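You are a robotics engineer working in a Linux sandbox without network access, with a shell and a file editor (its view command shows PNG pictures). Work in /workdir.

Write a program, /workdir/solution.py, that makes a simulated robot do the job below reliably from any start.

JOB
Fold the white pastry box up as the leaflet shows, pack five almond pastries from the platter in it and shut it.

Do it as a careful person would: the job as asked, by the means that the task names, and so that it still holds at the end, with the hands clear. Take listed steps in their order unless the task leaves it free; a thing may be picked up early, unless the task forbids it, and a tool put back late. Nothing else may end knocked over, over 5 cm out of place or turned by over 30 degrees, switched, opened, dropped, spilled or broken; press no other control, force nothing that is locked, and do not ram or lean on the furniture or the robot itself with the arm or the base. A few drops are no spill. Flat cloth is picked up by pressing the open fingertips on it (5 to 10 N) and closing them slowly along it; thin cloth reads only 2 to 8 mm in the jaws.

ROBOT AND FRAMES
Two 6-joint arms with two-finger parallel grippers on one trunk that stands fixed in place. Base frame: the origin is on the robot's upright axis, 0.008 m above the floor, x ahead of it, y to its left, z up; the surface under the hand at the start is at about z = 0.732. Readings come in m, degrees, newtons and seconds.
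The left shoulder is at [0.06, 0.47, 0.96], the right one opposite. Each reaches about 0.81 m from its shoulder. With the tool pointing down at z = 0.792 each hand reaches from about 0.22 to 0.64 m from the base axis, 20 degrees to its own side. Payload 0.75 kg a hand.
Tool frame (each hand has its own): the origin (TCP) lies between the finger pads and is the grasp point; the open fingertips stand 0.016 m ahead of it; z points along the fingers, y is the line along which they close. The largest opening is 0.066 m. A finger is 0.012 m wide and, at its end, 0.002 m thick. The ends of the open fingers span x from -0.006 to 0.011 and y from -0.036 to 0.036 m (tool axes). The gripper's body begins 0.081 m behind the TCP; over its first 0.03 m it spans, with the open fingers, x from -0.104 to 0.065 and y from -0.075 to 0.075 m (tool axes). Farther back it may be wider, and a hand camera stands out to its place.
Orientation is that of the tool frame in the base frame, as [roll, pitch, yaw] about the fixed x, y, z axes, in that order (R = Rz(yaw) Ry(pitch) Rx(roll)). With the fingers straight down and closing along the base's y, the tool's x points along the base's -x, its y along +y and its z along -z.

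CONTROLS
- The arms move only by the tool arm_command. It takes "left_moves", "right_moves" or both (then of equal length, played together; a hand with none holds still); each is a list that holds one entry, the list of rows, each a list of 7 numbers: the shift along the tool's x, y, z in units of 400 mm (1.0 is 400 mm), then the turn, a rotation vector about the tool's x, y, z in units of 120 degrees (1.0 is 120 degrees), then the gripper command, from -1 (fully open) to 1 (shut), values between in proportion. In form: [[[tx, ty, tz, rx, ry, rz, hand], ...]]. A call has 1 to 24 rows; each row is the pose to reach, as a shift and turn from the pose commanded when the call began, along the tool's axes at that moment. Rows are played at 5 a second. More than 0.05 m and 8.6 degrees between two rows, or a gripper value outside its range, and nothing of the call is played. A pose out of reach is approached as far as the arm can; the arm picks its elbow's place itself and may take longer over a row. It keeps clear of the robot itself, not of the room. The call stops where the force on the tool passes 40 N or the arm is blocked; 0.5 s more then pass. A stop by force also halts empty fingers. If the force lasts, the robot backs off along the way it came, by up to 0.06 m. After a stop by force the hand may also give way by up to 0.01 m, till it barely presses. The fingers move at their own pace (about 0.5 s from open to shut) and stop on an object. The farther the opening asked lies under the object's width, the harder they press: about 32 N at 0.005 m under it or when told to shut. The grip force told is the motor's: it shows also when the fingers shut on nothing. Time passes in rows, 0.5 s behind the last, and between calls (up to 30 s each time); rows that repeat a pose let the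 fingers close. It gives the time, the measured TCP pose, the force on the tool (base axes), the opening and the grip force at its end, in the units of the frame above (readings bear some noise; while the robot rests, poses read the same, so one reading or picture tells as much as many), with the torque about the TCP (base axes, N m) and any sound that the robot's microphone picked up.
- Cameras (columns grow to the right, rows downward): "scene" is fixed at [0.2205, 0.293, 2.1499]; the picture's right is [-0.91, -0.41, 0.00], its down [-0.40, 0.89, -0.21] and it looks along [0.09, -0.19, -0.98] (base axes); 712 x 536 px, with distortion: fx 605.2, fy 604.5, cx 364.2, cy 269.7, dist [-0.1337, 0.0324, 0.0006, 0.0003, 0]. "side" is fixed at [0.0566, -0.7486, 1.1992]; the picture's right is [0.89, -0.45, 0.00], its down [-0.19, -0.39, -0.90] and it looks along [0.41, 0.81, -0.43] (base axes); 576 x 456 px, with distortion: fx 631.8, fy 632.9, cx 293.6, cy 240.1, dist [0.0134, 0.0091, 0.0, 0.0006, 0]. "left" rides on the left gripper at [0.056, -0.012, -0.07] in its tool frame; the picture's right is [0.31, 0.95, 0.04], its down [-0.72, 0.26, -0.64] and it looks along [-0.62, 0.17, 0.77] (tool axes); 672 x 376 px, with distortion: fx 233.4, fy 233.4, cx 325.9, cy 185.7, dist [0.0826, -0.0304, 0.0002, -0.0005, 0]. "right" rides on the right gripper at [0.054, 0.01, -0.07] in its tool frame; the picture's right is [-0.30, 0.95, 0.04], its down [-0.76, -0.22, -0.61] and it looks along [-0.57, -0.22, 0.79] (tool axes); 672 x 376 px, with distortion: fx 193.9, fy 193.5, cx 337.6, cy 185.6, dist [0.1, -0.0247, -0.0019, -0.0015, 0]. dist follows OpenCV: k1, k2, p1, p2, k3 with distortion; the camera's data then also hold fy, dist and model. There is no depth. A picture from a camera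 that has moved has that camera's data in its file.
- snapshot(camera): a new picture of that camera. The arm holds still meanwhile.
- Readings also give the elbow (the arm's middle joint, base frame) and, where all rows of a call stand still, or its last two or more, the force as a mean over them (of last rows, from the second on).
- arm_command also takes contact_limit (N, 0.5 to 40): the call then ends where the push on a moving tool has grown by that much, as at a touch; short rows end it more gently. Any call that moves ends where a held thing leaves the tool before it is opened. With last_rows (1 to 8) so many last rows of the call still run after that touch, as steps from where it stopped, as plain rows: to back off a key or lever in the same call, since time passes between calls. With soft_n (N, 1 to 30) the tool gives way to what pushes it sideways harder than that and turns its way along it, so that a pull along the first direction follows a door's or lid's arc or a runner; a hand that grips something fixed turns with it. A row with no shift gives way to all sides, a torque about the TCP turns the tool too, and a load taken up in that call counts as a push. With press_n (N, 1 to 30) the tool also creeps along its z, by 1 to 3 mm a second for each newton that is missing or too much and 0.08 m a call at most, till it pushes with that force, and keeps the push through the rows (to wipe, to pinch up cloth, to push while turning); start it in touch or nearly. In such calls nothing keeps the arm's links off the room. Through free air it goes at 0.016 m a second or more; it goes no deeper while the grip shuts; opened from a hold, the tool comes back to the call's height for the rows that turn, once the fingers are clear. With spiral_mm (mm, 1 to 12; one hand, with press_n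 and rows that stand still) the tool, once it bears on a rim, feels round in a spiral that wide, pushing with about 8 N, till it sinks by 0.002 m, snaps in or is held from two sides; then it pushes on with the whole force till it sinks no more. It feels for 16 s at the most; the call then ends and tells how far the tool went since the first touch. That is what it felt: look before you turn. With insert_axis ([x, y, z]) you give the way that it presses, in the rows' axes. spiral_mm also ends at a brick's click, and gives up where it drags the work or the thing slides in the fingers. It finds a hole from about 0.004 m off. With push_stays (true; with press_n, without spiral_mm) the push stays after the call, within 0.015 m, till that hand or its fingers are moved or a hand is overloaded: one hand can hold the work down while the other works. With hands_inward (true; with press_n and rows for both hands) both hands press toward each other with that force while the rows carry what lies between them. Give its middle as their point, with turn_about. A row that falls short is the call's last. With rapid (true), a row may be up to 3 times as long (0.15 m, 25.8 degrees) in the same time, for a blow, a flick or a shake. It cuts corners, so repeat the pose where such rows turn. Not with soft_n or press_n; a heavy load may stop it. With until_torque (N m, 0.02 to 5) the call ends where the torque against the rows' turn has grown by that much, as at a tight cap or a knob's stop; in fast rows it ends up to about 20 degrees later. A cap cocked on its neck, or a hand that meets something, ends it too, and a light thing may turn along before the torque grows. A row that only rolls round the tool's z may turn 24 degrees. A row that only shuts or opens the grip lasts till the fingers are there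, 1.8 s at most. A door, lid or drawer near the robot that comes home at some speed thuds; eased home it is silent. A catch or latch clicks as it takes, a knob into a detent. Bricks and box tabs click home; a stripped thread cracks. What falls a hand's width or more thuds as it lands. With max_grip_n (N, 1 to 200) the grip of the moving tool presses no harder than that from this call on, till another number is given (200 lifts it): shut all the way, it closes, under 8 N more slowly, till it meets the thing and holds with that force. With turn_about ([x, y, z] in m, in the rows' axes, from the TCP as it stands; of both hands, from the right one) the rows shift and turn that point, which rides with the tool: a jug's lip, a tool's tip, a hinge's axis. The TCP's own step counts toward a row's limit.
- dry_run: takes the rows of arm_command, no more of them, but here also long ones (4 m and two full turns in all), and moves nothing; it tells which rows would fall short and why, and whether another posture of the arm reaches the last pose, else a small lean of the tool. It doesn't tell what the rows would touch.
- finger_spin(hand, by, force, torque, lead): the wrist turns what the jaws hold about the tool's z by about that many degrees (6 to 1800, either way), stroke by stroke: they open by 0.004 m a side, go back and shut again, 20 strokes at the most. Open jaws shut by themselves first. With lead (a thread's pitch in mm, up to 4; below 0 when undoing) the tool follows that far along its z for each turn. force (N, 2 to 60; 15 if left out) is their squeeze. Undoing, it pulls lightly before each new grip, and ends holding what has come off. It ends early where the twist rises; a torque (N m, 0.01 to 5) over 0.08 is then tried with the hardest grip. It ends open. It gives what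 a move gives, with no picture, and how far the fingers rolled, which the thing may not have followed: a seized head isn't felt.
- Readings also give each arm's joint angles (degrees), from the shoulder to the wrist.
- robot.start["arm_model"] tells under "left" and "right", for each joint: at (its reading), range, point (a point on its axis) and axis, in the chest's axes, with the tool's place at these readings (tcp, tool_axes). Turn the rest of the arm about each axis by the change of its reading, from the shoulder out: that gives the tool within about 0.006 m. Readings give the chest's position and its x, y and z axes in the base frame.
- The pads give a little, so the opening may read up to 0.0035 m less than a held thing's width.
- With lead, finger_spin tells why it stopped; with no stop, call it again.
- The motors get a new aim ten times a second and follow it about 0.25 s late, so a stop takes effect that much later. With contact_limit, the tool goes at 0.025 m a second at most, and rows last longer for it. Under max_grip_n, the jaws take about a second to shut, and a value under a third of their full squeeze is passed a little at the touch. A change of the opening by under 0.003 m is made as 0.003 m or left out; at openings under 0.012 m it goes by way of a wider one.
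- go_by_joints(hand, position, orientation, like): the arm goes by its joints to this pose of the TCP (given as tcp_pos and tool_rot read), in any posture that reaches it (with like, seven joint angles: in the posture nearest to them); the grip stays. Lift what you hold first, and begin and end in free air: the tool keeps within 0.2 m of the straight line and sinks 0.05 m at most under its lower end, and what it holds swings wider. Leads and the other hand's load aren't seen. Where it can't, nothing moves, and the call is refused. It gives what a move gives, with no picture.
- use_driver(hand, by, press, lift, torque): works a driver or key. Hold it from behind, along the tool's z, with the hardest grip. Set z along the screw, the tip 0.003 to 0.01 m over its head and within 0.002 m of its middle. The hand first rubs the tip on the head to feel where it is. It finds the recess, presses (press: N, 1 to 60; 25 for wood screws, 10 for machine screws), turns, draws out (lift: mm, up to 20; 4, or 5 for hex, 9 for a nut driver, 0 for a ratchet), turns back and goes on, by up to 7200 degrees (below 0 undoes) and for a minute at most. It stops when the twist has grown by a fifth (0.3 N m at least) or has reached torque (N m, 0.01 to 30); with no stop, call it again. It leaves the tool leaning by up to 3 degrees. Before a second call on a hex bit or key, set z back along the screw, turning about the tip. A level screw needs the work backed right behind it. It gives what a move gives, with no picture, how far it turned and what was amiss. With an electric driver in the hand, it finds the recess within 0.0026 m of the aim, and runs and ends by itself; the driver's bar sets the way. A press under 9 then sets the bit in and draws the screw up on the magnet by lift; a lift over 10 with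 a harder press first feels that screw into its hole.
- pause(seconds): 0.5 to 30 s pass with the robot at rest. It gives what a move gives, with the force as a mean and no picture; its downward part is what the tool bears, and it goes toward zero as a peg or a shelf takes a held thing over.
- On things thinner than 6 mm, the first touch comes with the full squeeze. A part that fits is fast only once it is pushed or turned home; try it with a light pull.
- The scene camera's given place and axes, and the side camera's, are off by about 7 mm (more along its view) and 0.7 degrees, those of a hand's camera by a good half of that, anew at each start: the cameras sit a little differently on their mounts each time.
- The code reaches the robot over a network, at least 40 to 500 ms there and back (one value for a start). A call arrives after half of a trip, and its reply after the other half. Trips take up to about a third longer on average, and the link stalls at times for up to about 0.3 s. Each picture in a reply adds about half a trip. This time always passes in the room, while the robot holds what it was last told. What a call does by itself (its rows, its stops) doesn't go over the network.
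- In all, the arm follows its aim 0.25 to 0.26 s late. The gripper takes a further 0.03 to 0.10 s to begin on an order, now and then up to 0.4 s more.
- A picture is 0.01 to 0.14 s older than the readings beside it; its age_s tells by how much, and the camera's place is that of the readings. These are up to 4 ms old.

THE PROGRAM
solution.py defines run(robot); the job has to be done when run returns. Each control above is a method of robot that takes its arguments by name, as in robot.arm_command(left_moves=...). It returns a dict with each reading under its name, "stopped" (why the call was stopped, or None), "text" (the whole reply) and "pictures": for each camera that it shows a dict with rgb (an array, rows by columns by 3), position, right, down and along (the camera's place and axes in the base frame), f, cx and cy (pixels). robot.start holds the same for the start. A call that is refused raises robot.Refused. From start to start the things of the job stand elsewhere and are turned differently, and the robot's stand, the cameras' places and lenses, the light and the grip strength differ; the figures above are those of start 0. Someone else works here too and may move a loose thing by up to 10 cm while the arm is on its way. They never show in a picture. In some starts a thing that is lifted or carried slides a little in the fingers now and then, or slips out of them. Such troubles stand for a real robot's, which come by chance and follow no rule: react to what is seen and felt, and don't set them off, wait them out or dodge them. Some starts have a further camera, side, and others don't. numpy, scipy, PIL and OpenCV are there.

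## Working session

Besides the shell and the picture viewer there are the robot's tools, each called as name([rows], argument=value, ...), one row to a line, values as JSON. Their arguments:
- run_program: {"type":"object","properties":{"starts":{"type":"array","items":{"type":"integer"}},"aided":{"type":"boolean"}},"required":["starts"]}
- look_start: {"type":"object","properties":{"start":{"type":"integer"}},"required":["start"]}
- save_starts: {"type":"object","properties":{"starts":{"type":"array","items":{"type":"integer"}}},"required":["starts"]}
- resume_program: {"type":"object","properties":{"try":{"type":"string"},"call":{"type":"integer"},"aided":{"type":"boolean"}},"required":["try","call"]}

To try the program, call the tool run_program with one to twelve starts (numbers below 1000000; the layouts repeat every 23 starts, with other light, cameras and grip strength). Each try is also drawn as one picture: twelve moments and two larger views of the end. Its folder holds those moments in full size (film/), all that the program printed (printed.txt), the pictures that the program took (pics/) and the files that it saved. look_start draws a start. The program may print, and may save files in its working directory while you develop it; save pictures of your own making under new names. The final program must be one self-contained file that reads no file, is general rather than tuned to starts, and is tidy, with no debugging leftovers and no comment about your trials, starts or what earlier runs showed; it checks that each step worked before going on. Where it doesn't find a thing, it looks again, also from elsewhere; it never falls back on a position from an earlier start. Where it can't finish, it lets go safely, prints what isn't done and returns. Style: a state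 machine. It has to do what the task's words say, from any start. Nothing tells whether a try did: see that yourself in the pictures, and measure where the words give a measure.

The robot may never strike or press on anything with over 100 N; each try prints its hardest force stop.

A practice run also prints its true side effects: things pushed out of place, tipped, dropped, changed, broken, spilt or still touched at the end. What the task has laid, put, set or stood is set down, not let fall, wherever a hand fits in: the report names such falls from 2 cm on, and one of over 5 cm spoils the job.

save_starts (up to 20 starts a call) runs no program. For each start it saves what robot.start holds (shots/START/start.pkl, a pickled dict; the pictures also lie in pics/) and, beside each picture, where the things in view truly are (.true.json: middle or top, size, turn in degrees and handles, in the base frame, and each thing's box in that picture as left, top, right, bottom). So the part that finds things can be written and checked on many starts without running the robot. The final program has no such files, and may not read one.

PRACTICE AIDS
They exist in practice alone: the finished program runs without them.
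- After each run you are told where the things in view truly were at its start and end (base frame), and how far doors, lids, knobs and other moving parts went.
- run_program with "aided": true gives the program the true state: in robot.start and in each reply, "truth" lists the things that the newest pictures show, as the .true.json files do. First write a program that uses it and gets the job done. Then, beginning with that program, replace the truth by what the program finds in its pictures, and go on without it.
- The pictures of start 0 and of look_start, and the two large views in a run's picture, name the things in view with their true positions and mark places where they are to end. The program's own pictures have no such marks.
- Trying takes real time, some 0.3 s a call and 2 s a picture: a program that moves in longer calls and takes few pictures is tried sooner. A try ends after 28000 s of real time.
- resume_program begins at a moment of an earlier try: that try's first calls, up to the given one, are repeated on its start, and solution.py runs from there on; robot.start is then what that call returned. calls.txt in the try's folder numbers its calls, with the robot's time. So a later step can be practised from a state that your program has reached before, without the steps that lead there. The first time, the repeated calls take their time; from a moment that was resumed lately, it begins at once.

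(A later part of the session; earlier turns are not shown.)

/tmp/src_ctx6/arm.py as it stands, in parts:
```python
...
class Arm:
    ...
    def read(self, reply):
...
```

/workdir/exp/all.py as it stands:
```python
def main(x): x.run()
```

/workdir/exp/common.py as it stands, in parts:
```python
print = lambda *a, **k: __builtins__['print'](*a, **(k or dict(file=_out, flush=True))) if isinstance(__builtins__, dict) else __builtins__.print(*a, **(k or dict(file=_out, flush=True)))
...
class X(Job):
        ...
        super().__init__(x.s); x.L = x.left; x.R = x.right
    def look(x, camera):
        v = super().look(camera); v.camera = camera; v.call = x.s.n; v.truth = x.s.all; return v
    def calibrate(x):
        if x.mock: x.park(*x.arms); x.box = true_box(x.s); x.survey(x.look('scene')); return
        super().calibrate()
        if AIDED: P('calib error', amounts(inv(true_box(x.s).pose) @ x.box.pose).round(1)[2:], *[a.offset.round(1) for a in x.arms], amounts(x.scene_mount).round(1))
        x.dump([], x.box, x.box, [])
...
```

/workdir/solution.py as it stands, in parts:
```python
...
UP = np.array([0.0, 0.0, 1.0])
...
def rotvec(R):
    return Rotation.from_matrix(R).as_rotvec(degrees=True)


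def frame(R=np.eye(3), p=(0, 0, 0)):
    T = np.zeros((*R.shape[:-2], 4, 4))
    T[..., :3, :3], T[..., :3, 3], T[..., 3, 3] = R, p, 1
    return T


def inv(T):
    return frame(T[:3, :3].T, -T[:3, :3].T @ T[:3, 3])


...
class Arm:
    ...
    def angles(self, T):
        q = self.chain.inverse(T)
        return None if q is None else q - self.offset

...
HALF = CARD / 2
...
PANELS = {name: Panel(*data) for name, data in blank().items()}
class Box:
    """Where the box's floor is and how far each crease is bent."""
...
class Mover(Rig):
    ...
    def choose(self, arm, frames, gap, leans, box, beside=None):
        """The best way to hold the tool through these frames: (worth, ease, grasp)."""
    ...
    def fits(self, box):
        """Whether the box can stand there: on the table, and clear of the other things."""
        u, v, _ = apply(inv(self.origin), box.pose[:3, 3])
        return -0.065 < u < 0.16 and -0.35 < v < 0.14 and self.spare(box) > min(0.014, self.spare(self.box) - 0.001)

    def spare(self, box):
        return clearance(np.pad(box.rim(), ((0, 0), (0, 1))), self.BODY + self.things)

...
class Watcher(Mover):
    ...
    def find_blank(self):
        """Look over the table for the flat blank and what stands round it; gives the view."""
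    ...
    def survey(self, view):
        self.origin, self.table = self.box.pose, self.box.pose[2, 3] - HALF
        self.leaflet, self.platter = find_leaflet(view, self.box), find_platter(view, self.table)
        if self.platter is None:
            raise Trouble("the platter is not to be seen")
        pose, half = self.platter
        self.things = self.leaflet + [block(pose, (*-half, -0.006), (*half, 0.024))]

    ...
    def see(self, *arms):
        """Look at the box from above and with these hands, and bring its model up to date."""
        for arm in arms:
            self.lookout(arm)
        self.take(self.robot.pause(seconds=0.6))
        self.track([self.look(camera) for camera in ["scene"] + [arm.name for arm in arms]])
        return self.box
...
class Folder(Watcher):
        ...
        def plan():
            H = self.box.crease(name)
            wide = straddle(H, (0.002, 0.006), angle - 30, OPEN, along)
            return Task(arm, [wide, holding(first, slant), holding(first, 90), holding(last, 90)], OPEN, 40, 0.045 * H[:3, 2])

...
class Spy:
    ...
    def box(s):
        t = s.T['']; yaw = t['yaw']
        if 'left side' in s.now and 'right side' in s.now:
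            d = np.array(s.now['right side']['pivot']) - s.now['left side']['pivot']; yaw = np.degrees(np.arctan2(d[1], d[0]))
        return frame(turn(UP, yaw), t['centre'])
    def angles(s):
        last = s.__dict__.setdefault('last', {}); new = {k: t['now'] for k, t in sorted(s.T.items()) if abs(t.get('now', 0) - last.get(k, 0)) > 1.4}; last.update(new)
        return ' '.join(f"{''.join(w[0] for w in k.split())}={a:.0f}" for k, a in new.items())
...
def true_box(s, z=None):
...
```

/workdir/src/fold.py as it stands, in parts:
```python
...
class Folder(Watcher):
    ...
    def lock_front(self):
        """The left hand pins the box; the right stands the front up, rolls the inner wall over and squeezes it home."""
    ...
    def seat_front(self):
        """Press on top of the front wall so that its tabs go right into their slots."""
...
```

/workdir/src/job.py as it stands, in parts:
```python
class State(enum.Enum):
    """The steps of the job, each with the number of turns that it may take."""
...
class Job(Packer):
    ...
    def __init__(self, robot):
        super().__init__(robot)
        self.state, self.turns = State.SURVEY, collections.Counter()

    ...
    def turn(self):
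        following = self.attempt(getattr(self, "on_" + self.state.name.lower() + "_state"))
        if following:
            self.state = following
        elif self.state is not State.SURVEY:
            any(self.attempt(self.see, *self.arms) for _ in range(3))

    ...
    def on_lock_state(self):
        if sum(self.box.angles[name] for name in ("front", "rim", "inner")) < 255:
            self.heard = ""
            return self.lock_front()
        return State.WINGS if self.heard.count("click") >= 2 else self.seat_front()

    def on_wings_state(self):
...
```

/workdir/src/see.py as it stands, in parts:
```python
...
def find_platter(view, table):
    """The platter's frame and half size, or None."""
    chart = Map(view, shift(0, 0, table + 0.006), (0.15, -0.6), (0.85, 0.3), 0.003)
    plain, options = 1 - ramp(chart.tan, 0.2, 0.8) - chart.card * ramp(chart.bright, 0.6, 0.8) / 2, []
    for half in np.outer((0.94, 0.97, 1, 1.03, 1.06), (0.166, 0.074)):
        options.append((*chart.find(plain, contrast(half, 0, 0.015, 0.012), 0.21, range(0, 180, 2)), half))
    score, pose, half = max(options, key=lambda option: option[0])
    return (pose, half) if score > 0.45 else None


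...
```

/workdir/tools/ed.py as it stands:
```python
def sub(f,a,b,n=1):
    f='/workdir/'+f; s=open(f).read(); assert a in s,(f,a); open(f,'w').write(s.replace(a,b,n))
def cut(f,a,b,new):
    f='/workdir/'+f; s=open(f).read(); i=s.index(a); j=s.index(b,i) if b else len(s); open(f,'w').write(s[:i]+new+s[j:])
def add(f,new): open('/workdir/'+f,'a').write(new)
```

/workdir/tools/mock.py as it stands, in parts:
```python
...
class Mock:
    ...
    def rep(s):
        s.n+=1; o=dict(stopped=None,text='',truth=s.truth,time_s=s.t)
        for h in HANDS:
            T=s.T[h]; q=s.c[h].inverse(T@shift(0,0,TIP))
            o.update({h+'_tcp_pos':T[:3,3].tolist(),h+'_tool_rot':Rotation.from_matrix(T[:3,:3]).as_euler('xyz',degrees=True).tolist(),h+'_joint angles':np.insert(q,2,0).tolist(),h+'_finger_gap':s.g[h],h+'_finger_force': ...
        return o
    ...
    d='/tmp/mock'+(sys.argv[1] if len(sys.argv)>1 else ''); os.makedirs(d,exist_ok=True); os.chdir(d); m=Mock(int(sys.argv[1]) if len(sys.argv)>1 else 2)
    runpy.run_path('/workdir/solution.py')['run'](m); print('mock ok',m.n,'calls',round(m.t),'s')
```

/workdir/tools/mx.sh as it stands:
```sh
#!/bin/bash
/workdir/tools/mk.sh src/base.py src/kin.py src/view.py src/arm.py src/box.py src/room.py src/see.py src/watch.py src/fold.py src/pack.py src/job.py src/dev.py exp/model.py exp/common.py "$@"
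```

```bash
cd /workdir && python3 - <<'E'
exec(open('/workdir/tools/ed.py').read())
sub('src/job.py','''            self.heard = ""
            return self.lock_front()
        return State.WINGS if self.heard.count("click") >= 2 else self.seat_front()
''','''            self.heard, self.presses = "", 0
            return self.lock_front()
        if self.presses >= (1 if self.heard.count("click") >= 2 else 3):
            return State.WINGS
        self.seat_front()
        self.presses += 1
''')
sub('src/job.py','self.state, self.turns = State.SURVEY, collections.Counter()','self.state, self.turns, self.presses = State.SURVEY, collections.Counter(), 0')
sub('tools/mock.py',"text='',truth=s.truth,time_s","text='heard: click, click'*s.x.last.startswith('seat'),truth=s.truth,time_s")
E
cat > tools/mockall.sh <<'E'
#!/bin/bash
cd /workdir; echo ${@:-0 1 2 3 4 5 6 7 8 9 10 11} | tr ' ' '\n' | OMP_NUM_THREADS=1 xargs -P2 -I{} sh -c 'python3 tools/mock.py {} > /tmp/mock{}.txt 2>&1'
for i in ${@:-0 1 2 3 4 5 6 7 8 9 10 11}; do echo "== $i $(cat /tmp/mock$i.txt)"; grep -v heard /tmp/mock$i/out.txt | sed -E 's/^ *[0-9]+ (t[0-9]+ >> )?//; s/(near|far) (back|front) ear/\1\2/; s/ gap.*tilt/ t/; s/ B[0-9].*//' | uniq -c | sed -E 's/^ *1 //; s/^ +//' | tr '\n' ';' | sed -E 's/lift_ear [a-z]*;|raise_by_ear [a-z]*;|move_pastry;//g' | cut -c1-1100; echo; done
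E
chmod +x tools/mockall.sh; tools/mx.sh exp/all.py; time tools/mockall.sh
```

```text
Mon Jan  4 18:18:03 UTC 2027
== 0 mock ok 32 calls 59 s
While folding the sides up: the left hand has no room;While folding the sides up: the left hand has no room;While folding the sides up: the left hand has no room;While folding the sides up: the left hand has no room;While folding the sides up: the left hand has no room;While folding the sides up: the left hand has no room;While folding the sides up: the left hand has no room;While folding the sides up: the left hand has no room;While folding the sides up: the left hand has no room;While folding the sides up: the left hand has no room;While folding the sides up: the left hand has no room;While folding the sides up: the left hand has no room;While folding the sides up: the left hand has no room;While folding the sides up: the left hand has no room;While folding the sides up: the left hand has no room;While folding the sides up: the left hand has no room;While folding the sides up: the left hand has no room;While folding the sides up: the left hand has no room;While folding the sides up: the left hand has no room;While folding the sides up: the left hand has no room;While folding the si

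== 1 mock ok 8 calls 19 s

== 2 mock ok 318 calls 894 s
turn_up near side;turn_up far side;twist_ear farback;twist_ear nearback;twist_ear nearfront;twist_ear farfront;drag 351,230/-0;twist_ear farfront;raise_front;drag 411,230/-0;raise_front;crease_front;lock_front;drag 371,110/-0;lock_front;seat_front;take_front 371,94/-0;fold_aloft far wing;present [392.7  72.2 771.2] [19.  2. 11.];fold_aloft near wing;present [370.8  97.9 784.5] [28. -0. -0.];fold_aloft flap;present [370.9 107.8 757.1] [10. -0. -0.];press_over near wing;press_over far wing;drag 371,50/-0;lift_lid;stand_lid;slot 0 worth 0.54 t 0.31;slot 1 worth 0.75 t -0.17  ;slot 2 worth 0.92 t 0.00  ;slot 3 worth 0.96 t 0.00  ;slot 4 worth 1.00 t 0.00  ;shut_lid;

== 3 mock ok 2 calls 6 s
4 While finding the flat box: the platter is not to be seen;Not done: finding the flat box, folding the sides up, folding the ears in, raising the front wall, bending the inner wall, locking the inner wall, folding the wings and the flap, raising the lid, packing the pastries, shutting the box;

== 4 mock ok 10 calls 25 s

== 5 mock ok 256 calls 727 s
turn_up near side;drag 405,251/-2;turn_up far side;twist_ear farback;twist_ear nearback;twist_ear nearfront;twist_ear farfront;drag 385,251/-2;twist_ear farfront;raise_front;crease_front;lock_front;drag 405,131/10;lock_front;seat_front;take_front 408,115/10;drag 385,131/-2;take_front 385,115/-2;fold_aloft far wing;present [406.6 124.1 781.2] [19.  2. 10.];fold_aloft near wing;present [384.7 119.4 794.5] [28. -0. -2.];fold_aloft flap;present [385.  129.3 767.1] [10. -0. -2.];While folding the wings and the flap: a pose is out of the right arm's reach;press_over near wing;press_over far wing;lift_lid;stand_lid;slot 0 worth -3.52 t -0.53;While packing the pastries: the right hand has no room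;slot 0 worth -3.52 t -0.53  ;While packing the pastries: the right hand has no room;slot 0 worth -3.52 t -0.53  ;While packing the pastries: the right hand has no room;slot 0 worth -3.52 t -0.53  ;While packing the pastries: the right hand has no room;slot 0 worth -3.52 t -0.53  ;While packing the pastries: the right hand has no room;slot 0 worth -3.52 t -0.53  ;While packing the pastries: the right

== 6 mock ok 263 calls 691 s
drag 438,187/16;turn_up near side;drag 398,217/16;turn_up far side;twist_ear farback;twist_ear nearback;twist_ear nearfront;twist_ear farfront;drag 378,247/16;twist_ear farfront;raise_front;drag 398,217/16;raise_front;crease_front;lock_front;drag 378,127/16;lock_front;seat_front;take_front 382,111/15;fold_aloft far wing;While folding the wings and the flap: there is no room to fold the lid;take_front 382,111/15;fold_aloft far wing;While folding the wings and the flap: there is no room to fold the lid;take_front 382,111/15;fold_aloft far wing;While folding the wings and the flap: there is no room to fold the lid;take_front 382,111/15;fold_aloft far wing;While folding the wings and the flap: there is no room to fold the lid;take_front 382,111/15;fold_aloft far wing;While folding the wings and the flap: there is no room to fold the lid;take_front 382,111/15;fold_aloft far wing;While folding the wings and the flap: there is no room to fold the lid;take_front 382,111/15;fold_aloft far wing;While folding the wings and the flap: there is no room to fold the lid;take_front 382,111/15;fold_al

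== 7 mock ok 10 calls 25 s

== 8 mock ok 325 calls 913 s
drag 450,177/17;turn_up near side;drag 430,237/17;turn_up far side;twist_ear farback;twist_ear nearback;twist_ear nearfront;twist_ear farfront;drag 390,267/5;twist_ear farfront;raise_front;crease_front;lock_front;drag 370,117/5;lock_front;seat_front;take_front 371,101/5;fold_aloft far wing;present [389.7 145.3 765.1] [10.  0.  5.];fold_aloft near wing;present [390.5 105.4 792.5] [28.  1.  5.];fold_aloft flap;present [369.7 115.3 765.1] [10.  0.  5.];press_over near wing;drag 390,117/5;press_over near wing;press_over far wing;drag 350,87/5;lift_lid;stand_lid;slot 0 worth 0.28 t 0.53;slot 1 worth 0.74 t 0.00  ;slot 2 worth 0.86 t 0.00  ;slot 3 worth 0.92 t 0.00  ;slot 4 worth 0.98 t 0.00  ;shut_lid;

== 9 mock ok 335 calls 940 s
drag 419,92/-4;turn_up near side;drag 339,152/-4;turn_up far side;twist_ear farback;twist_ear nearback;drag 359,152/-4;twist_ear nearback;twist_ear nearfront;drag 399,152/-4;twist_ear nearfront;twist_ear farfront;drag 339,212/-4;twist_ear farfront;raise_front;drag 419,212/-4;raise_front;crease_front;lock_front;drag 399,92/-4;lock_front;seat_front;take_front 398,76/-4;fold_aloft far wing;present [380.1  86.  778.2] [19.  1.  8.];fold_aloft near wing;present [398.4  56.7 778.2] [19. -1. -4.];fold_aloft flap;present [398.7  90.6 764.1] [10. -0. -4.];press_over near wing;press_over far wing;drag 399,32/-4;lift_lid;stand_lid;slot 0 worth 0.55 t 0.31;slot 1 worth 0.85 t 0.00  ;slot 2 worth 0.92 t 0.00  ;slot 3 worth 0.98 t 0.00  ;slot 4 worth 0.98 t 0.00  ;shut_lid;

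== 10 mock ok 123 calls 374 s

== 11 mock ok 349 calls 964 s
drag 421,204/5;turn_up near side;drag 401,234/5;turn_up far side;twist_ear farback;twist_ear nearback;drag 421,234/5;twist_ear nearback;twist_ear nearfront;twist_ear farfront;drag 381,264/5;twist_ear farfront;raise_front;drag 421,234/5;raise_front;crease_front;lock_front;drag 361,114/5;lock_front;seat_front;take_front 362,98/5;fold_aloft far wing;present [401.2 141.9 750.1] [10.  0.  5.];fold_aloft near wing;present [382.  102.  777.5] [28.  1.  5.];fold_aloft flap;present [361.2 111.9 750.1] [10.  0.  5.];press_over near wing;drag 401,114/5;press_over near wing;press_over far wing;drag 381,54/5;lift_lid;stand_lid;slot 0 worth -0.19 t -0.53;slot 1 worth 0.48 t 0.44  ;slot 2 worth 0.84 t 0.00  ;slot 3 worth 0.91 t 0.00  ;slot 4 worth 0.98 t 0.00  ;shut_lid;

real	1m49.467s
user	3m24.807s
sys	0m1.093s
```

```bash
cd /workdir
python3 - <<'E'
exec(open('/workdir/tools/ed.py').read())
sub('exp/common.py','''    def look(x, camera):
''','''    def look(x, camera):
        if x.mock and x.things: return None
''')
sub('exp/common.py',"x.box = true_box(x.s); x.survey(x.look('scene')); return","""x.find_blank(); D = true_box(x.s).pose @ inv(x.box.pose); x.box = true_box(x.s); x.origin = x.box.pose; x.table = x.origin[2, 3] - HALF; x.things = [(u @ inv(D), a, b) for u, a, b in x.things]; x.leaflet = x.things[:-1]; x.platter = (D @ x.platter[0], x.platter[1]); return""")
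sub('src/see.py','if score > 0.45 else None','if score > 0.3 else None')
E
cat > tools/plan.py <<'E'
import sys,os,runpy
os.makedirs('/tmp/plan',exist_ok=True); os.chdir('/tmp/plan')
M=runpy.run_path('/workdir/tools/mock.py'); exec(open('/workdir/solution.py').read()); del print
class Got(Exception): pass
def make(i):
    m=M['Mock'](i); x=X(m); m.x=x; x.calibrate(); return x
def tasks(x,f,*a):
    def g(*t): raise Got(t)
    x.make_room=g
    try: getattr(x,f)(*a)
    except Got as e: return e.args[0]
    finally: del x.make_room
def value(x,ts,pose=None):
    pose=x.box.pose if pose is None else pose; mv=pose@inv(x.box.pose)
    return [x.choose(t.arm,[mv@F for F in t.frames],t.gap,t.leans,t.solid and Box(pose,x.box.angles))[1] for t in ts]
def setA(x,**A): x.box.angles.update({n:a for n in PANELS for k,a in A.items() if n.endswith(k.replace('_',' '))})
def chart(x,ts,xs,ys,yaws,fit=False):
    for X_ in xs[::-1]:
        row=[]
        for a in yaws:
            s=''
            for Y in ys[::-1]:
                p=frame(turn(UP,a),(X_,Y,x.box.pose[2,3]))
                if fit and not x.fits(Box(p,x.box.angles)): s+='#'; continue
                v=min(value(x,ts,p)); s+='.' if v<-2 else '-' if v<0 else str(min(9,int(v*10)))
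            row.append(s)
        print(f'{X_:.2f}',' | '.join(row))
E
tools/mx.sh exp/all.py; cat > /tmp/p.py <<'E'
exec(open('/workdir/tools/plan.py').read())
for i in range(12):
    x=make(i); o=[]
    for s in ('near','far'):
        o+=value(x,tasks(x,'lift_ear',s+' back ear')); setA(x,ear=20); o+=value(x,tasks(x,'raise_by_ear',s)); setA(x,side=25); o+=value(x,tasks(x,'turn_up',s+' side',139,0)); setA(x,side=0,ear=0)
    sp=x.spare(x.box); best=[]
    for A in (dict(side=80,ear=85,front=30,rim=50,inner=25),dict(side=90,ear=90,front=90,rim=90,inner=90,wing=90,back=42,lid=8,flap=52)):
        setA(x,**A); ps=[frame(turn(UP,a),(X_,Y,x.box.pose[2,3])) for X_ in np.arange(.3,.5,.01) for Y in np.arange(-.05,.25,.01) for a in range(-24,25,6)]
        p=next(p for p in sorted(ps,key=lambda p:np.hypot(p[0,3]-.06,p[1,3]+.47)) if x.fits(Box(p,x.box.angles))); best+=[p[:2,3].round(2),round(rotvec(p[:3,:3])[2]),np.hypot(p[0,3]-.06,p[1,3]+.47).round(3)]
    print(i,np.round(o,1),round(sp,3),*best)
E
python3 /tmp/p.py
```

```text
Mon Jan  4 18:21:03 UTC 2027
0 [-1.5 -1.1 -1.  -2.2 -1.  -0.6] 0.002 [ 0.34 -0.05] -6 0.505 [ 0.34 -0.05] -18 0.505
1 [-0.4 -1.   0.3  1.   1.   1. ] 0.013 [0.36 0.05] -24 0.6 [0.36 0.04] -24 0.592
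2 [0.9 0.5 0.7 0.2 1.  1. ] 0.024 [0.36 0.01] -24 0.566 [ 0.35 -0.02] -24 0.535
3 [ 1.   1.   1.  -2.7  1.   0.6] 0.0 [0.46 0.09] 0 0.688 [0.48 0.04] -6 0.661
4 [1.  1.  1.  0.2 1.  1. ] 0.046 [0.42 0.13] 0 0.7 [0.42 0.09] -6 0.666
5 [ 1.   1.   1.  -2.5  1.   0.9] 0.026 [0.38 0.11] 0 0.662 [0.38 0.06] 6 0.619
6 [-0.3 -0.2  1.   0.2  1.   1. ] 0.014 [0.39 0.1 ] -6 0.659 [0.39 0.06] -12 0.624
7 [1.  1.  1.  0.1 1.  1. ] 0.053 [0.41 0.11] -6 0.677 [0.42 0.06] -6 0.641
8 [-0.5 -1.3  0.6  0.9  1.   1. ] 0.011 [0.36 0.08] -6 0.626 [0.37 0.04] -6 0.597
9 [-1.6 -2.2 -2.8  0.2  1.   1. ] 0.012 [ 0.32 -0.05] 0 0.494 [ 0.32 -0.05] 0 0.494
10 [ 1.  1.  1. -9.  1. -2.] 0.052 [0.39 0.  ] -18 0.574 [ 0.39 -0.05] -12 0.534
11 [-0.4 -0.8 -0.1  0.   1.   1. ] 0.018 [0.35 0.05] 24 0.595 [0.35 0.02] 12 0.569
```

```bash
cd /workdir && cat > /tmp/p.py <<'E'
exec(open('/workdir/tools/plan.py').read())
x=make(0); print(x.box.pose[:2,3], inv(x.leaflet[0][0]).round(2)[:3], x.leaflet[0][1:])
xs=np.arange(.32,.43,.015); ys=np.arange(.05,.36,.02); print(ys[::-1].round(2))
for s in ('near','far'):
    setA(x,side=0,ear=0); t=tasks(x,'lift_ear',s+' back ear'); print(s,'lift'); chart(x,t,xs,ys,(-6,0,4,10,16),True)
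    setA(x,back_ear=20); t=tasks(x,'raise_by_ear',s); print('raise'); chart(x,t,xs,ys,(-6,0,4,10,16),True)
E
python3 /tmp/p.py
```

```text
[0.3829 0.1413] [[ 0.9  -0.09  0.42  0.56]
 [ 0.08  1.    0.04  0.05]
 [-0.42  0.    0.91  0.73]] (array([ 0.    , -0.0186,  0.    ]), array([0.3  , 0.407, 0.3  ]))
[0.35 0.33 0.31 0.29 0.27 0.25 0.23 0.21 0.19 0.17 0.15 0.13 0.11 0.09 0.07 0.05]
near lift
0.43 ################ | ################ | ################ | ################ | ################
0.41 ################ | ################ | ################ | ################ | ################
0.40 ################ | ################ | ################ | ################ | ################
0.38 ################ | ###############- | ########-------- | ############---- | ##############--
0.37 ################ | ####..---------- | ####.----------- | ####------------ | ###########-----
0.35 ####.#########-- | ####..---------- | ####.----------- | ####...--------- | ####............
0.34 ####...--------- | ####...--------- | ####....-------- | ####............ | ####............
0.32 ####.........### | ####.........### | ####.........### | ####.........### | ####.........###
raise
0.43 ################ | ################ | ################ | ################ | ################
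0.41 ################ | ################ | ################ | ################ | ################
0.40 ################ | ################ | ################ | ################ | ################
0.38 ################ | ###############- | ########-------- | ############---- | ##############--
0.37 ################ | ####------------ | ####............ | ####............ | ###########.....
0.35 ####.#########-- | ####............ | ####............ | ####............ | ####............
0.34 ####............ | ####............ | ####............ | ####............ | ####............
0.32 ####.........### | ####.........### | ####.........### | ####.........### | ####.........###
far lift
0.43 ################ | ################ | ################ | ################ | ################
0.41 ################ | ################ | ################ | ################ | ################
0.40 ################ | ################ | ################ | ################ | ################
0.38 ################ | ###############. | ########---..... | ############.... | ##############..
0.37 ################ | ####-----01..... | ####-0123440.... | ####23456762.... | ###########41...
0.35 ####.#########.. | ####35678962.... | ####68999974.... | ####999999952... | ####9999999740..
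0.34 ####-14699840... | ####368999961... | ####699999973... | ####9999999851.. | ####9999999974..
0.32 ####-24799973### | ####369999985### | ####699999996### | ####999999998### | ####999999999###
raise
0.43 ################ | ################ | ################ | ################ | ################
0.41 ################ | ################ | ################ | ################ | ################
0.40 ################ | ################ | ################ | ################ | ################
0.38 ################ | ###############- | ########-------- | ############1234 | ##############99
0.37 ################ | ####----------01 | ####------012345 | ####124567899999 | ###########99999
0.35 ####-#########45 | ####-01234567899 | ####345678999999 | ####999999999999 | ####999999999999
0.34 ####345678999999 | ####899999999999 | ####999999999999 | ####999999999999 | ####999999999999
0.32 ####999999999### | ####999999999### | ####999999999### | ####999999999### | ####999999999###
```

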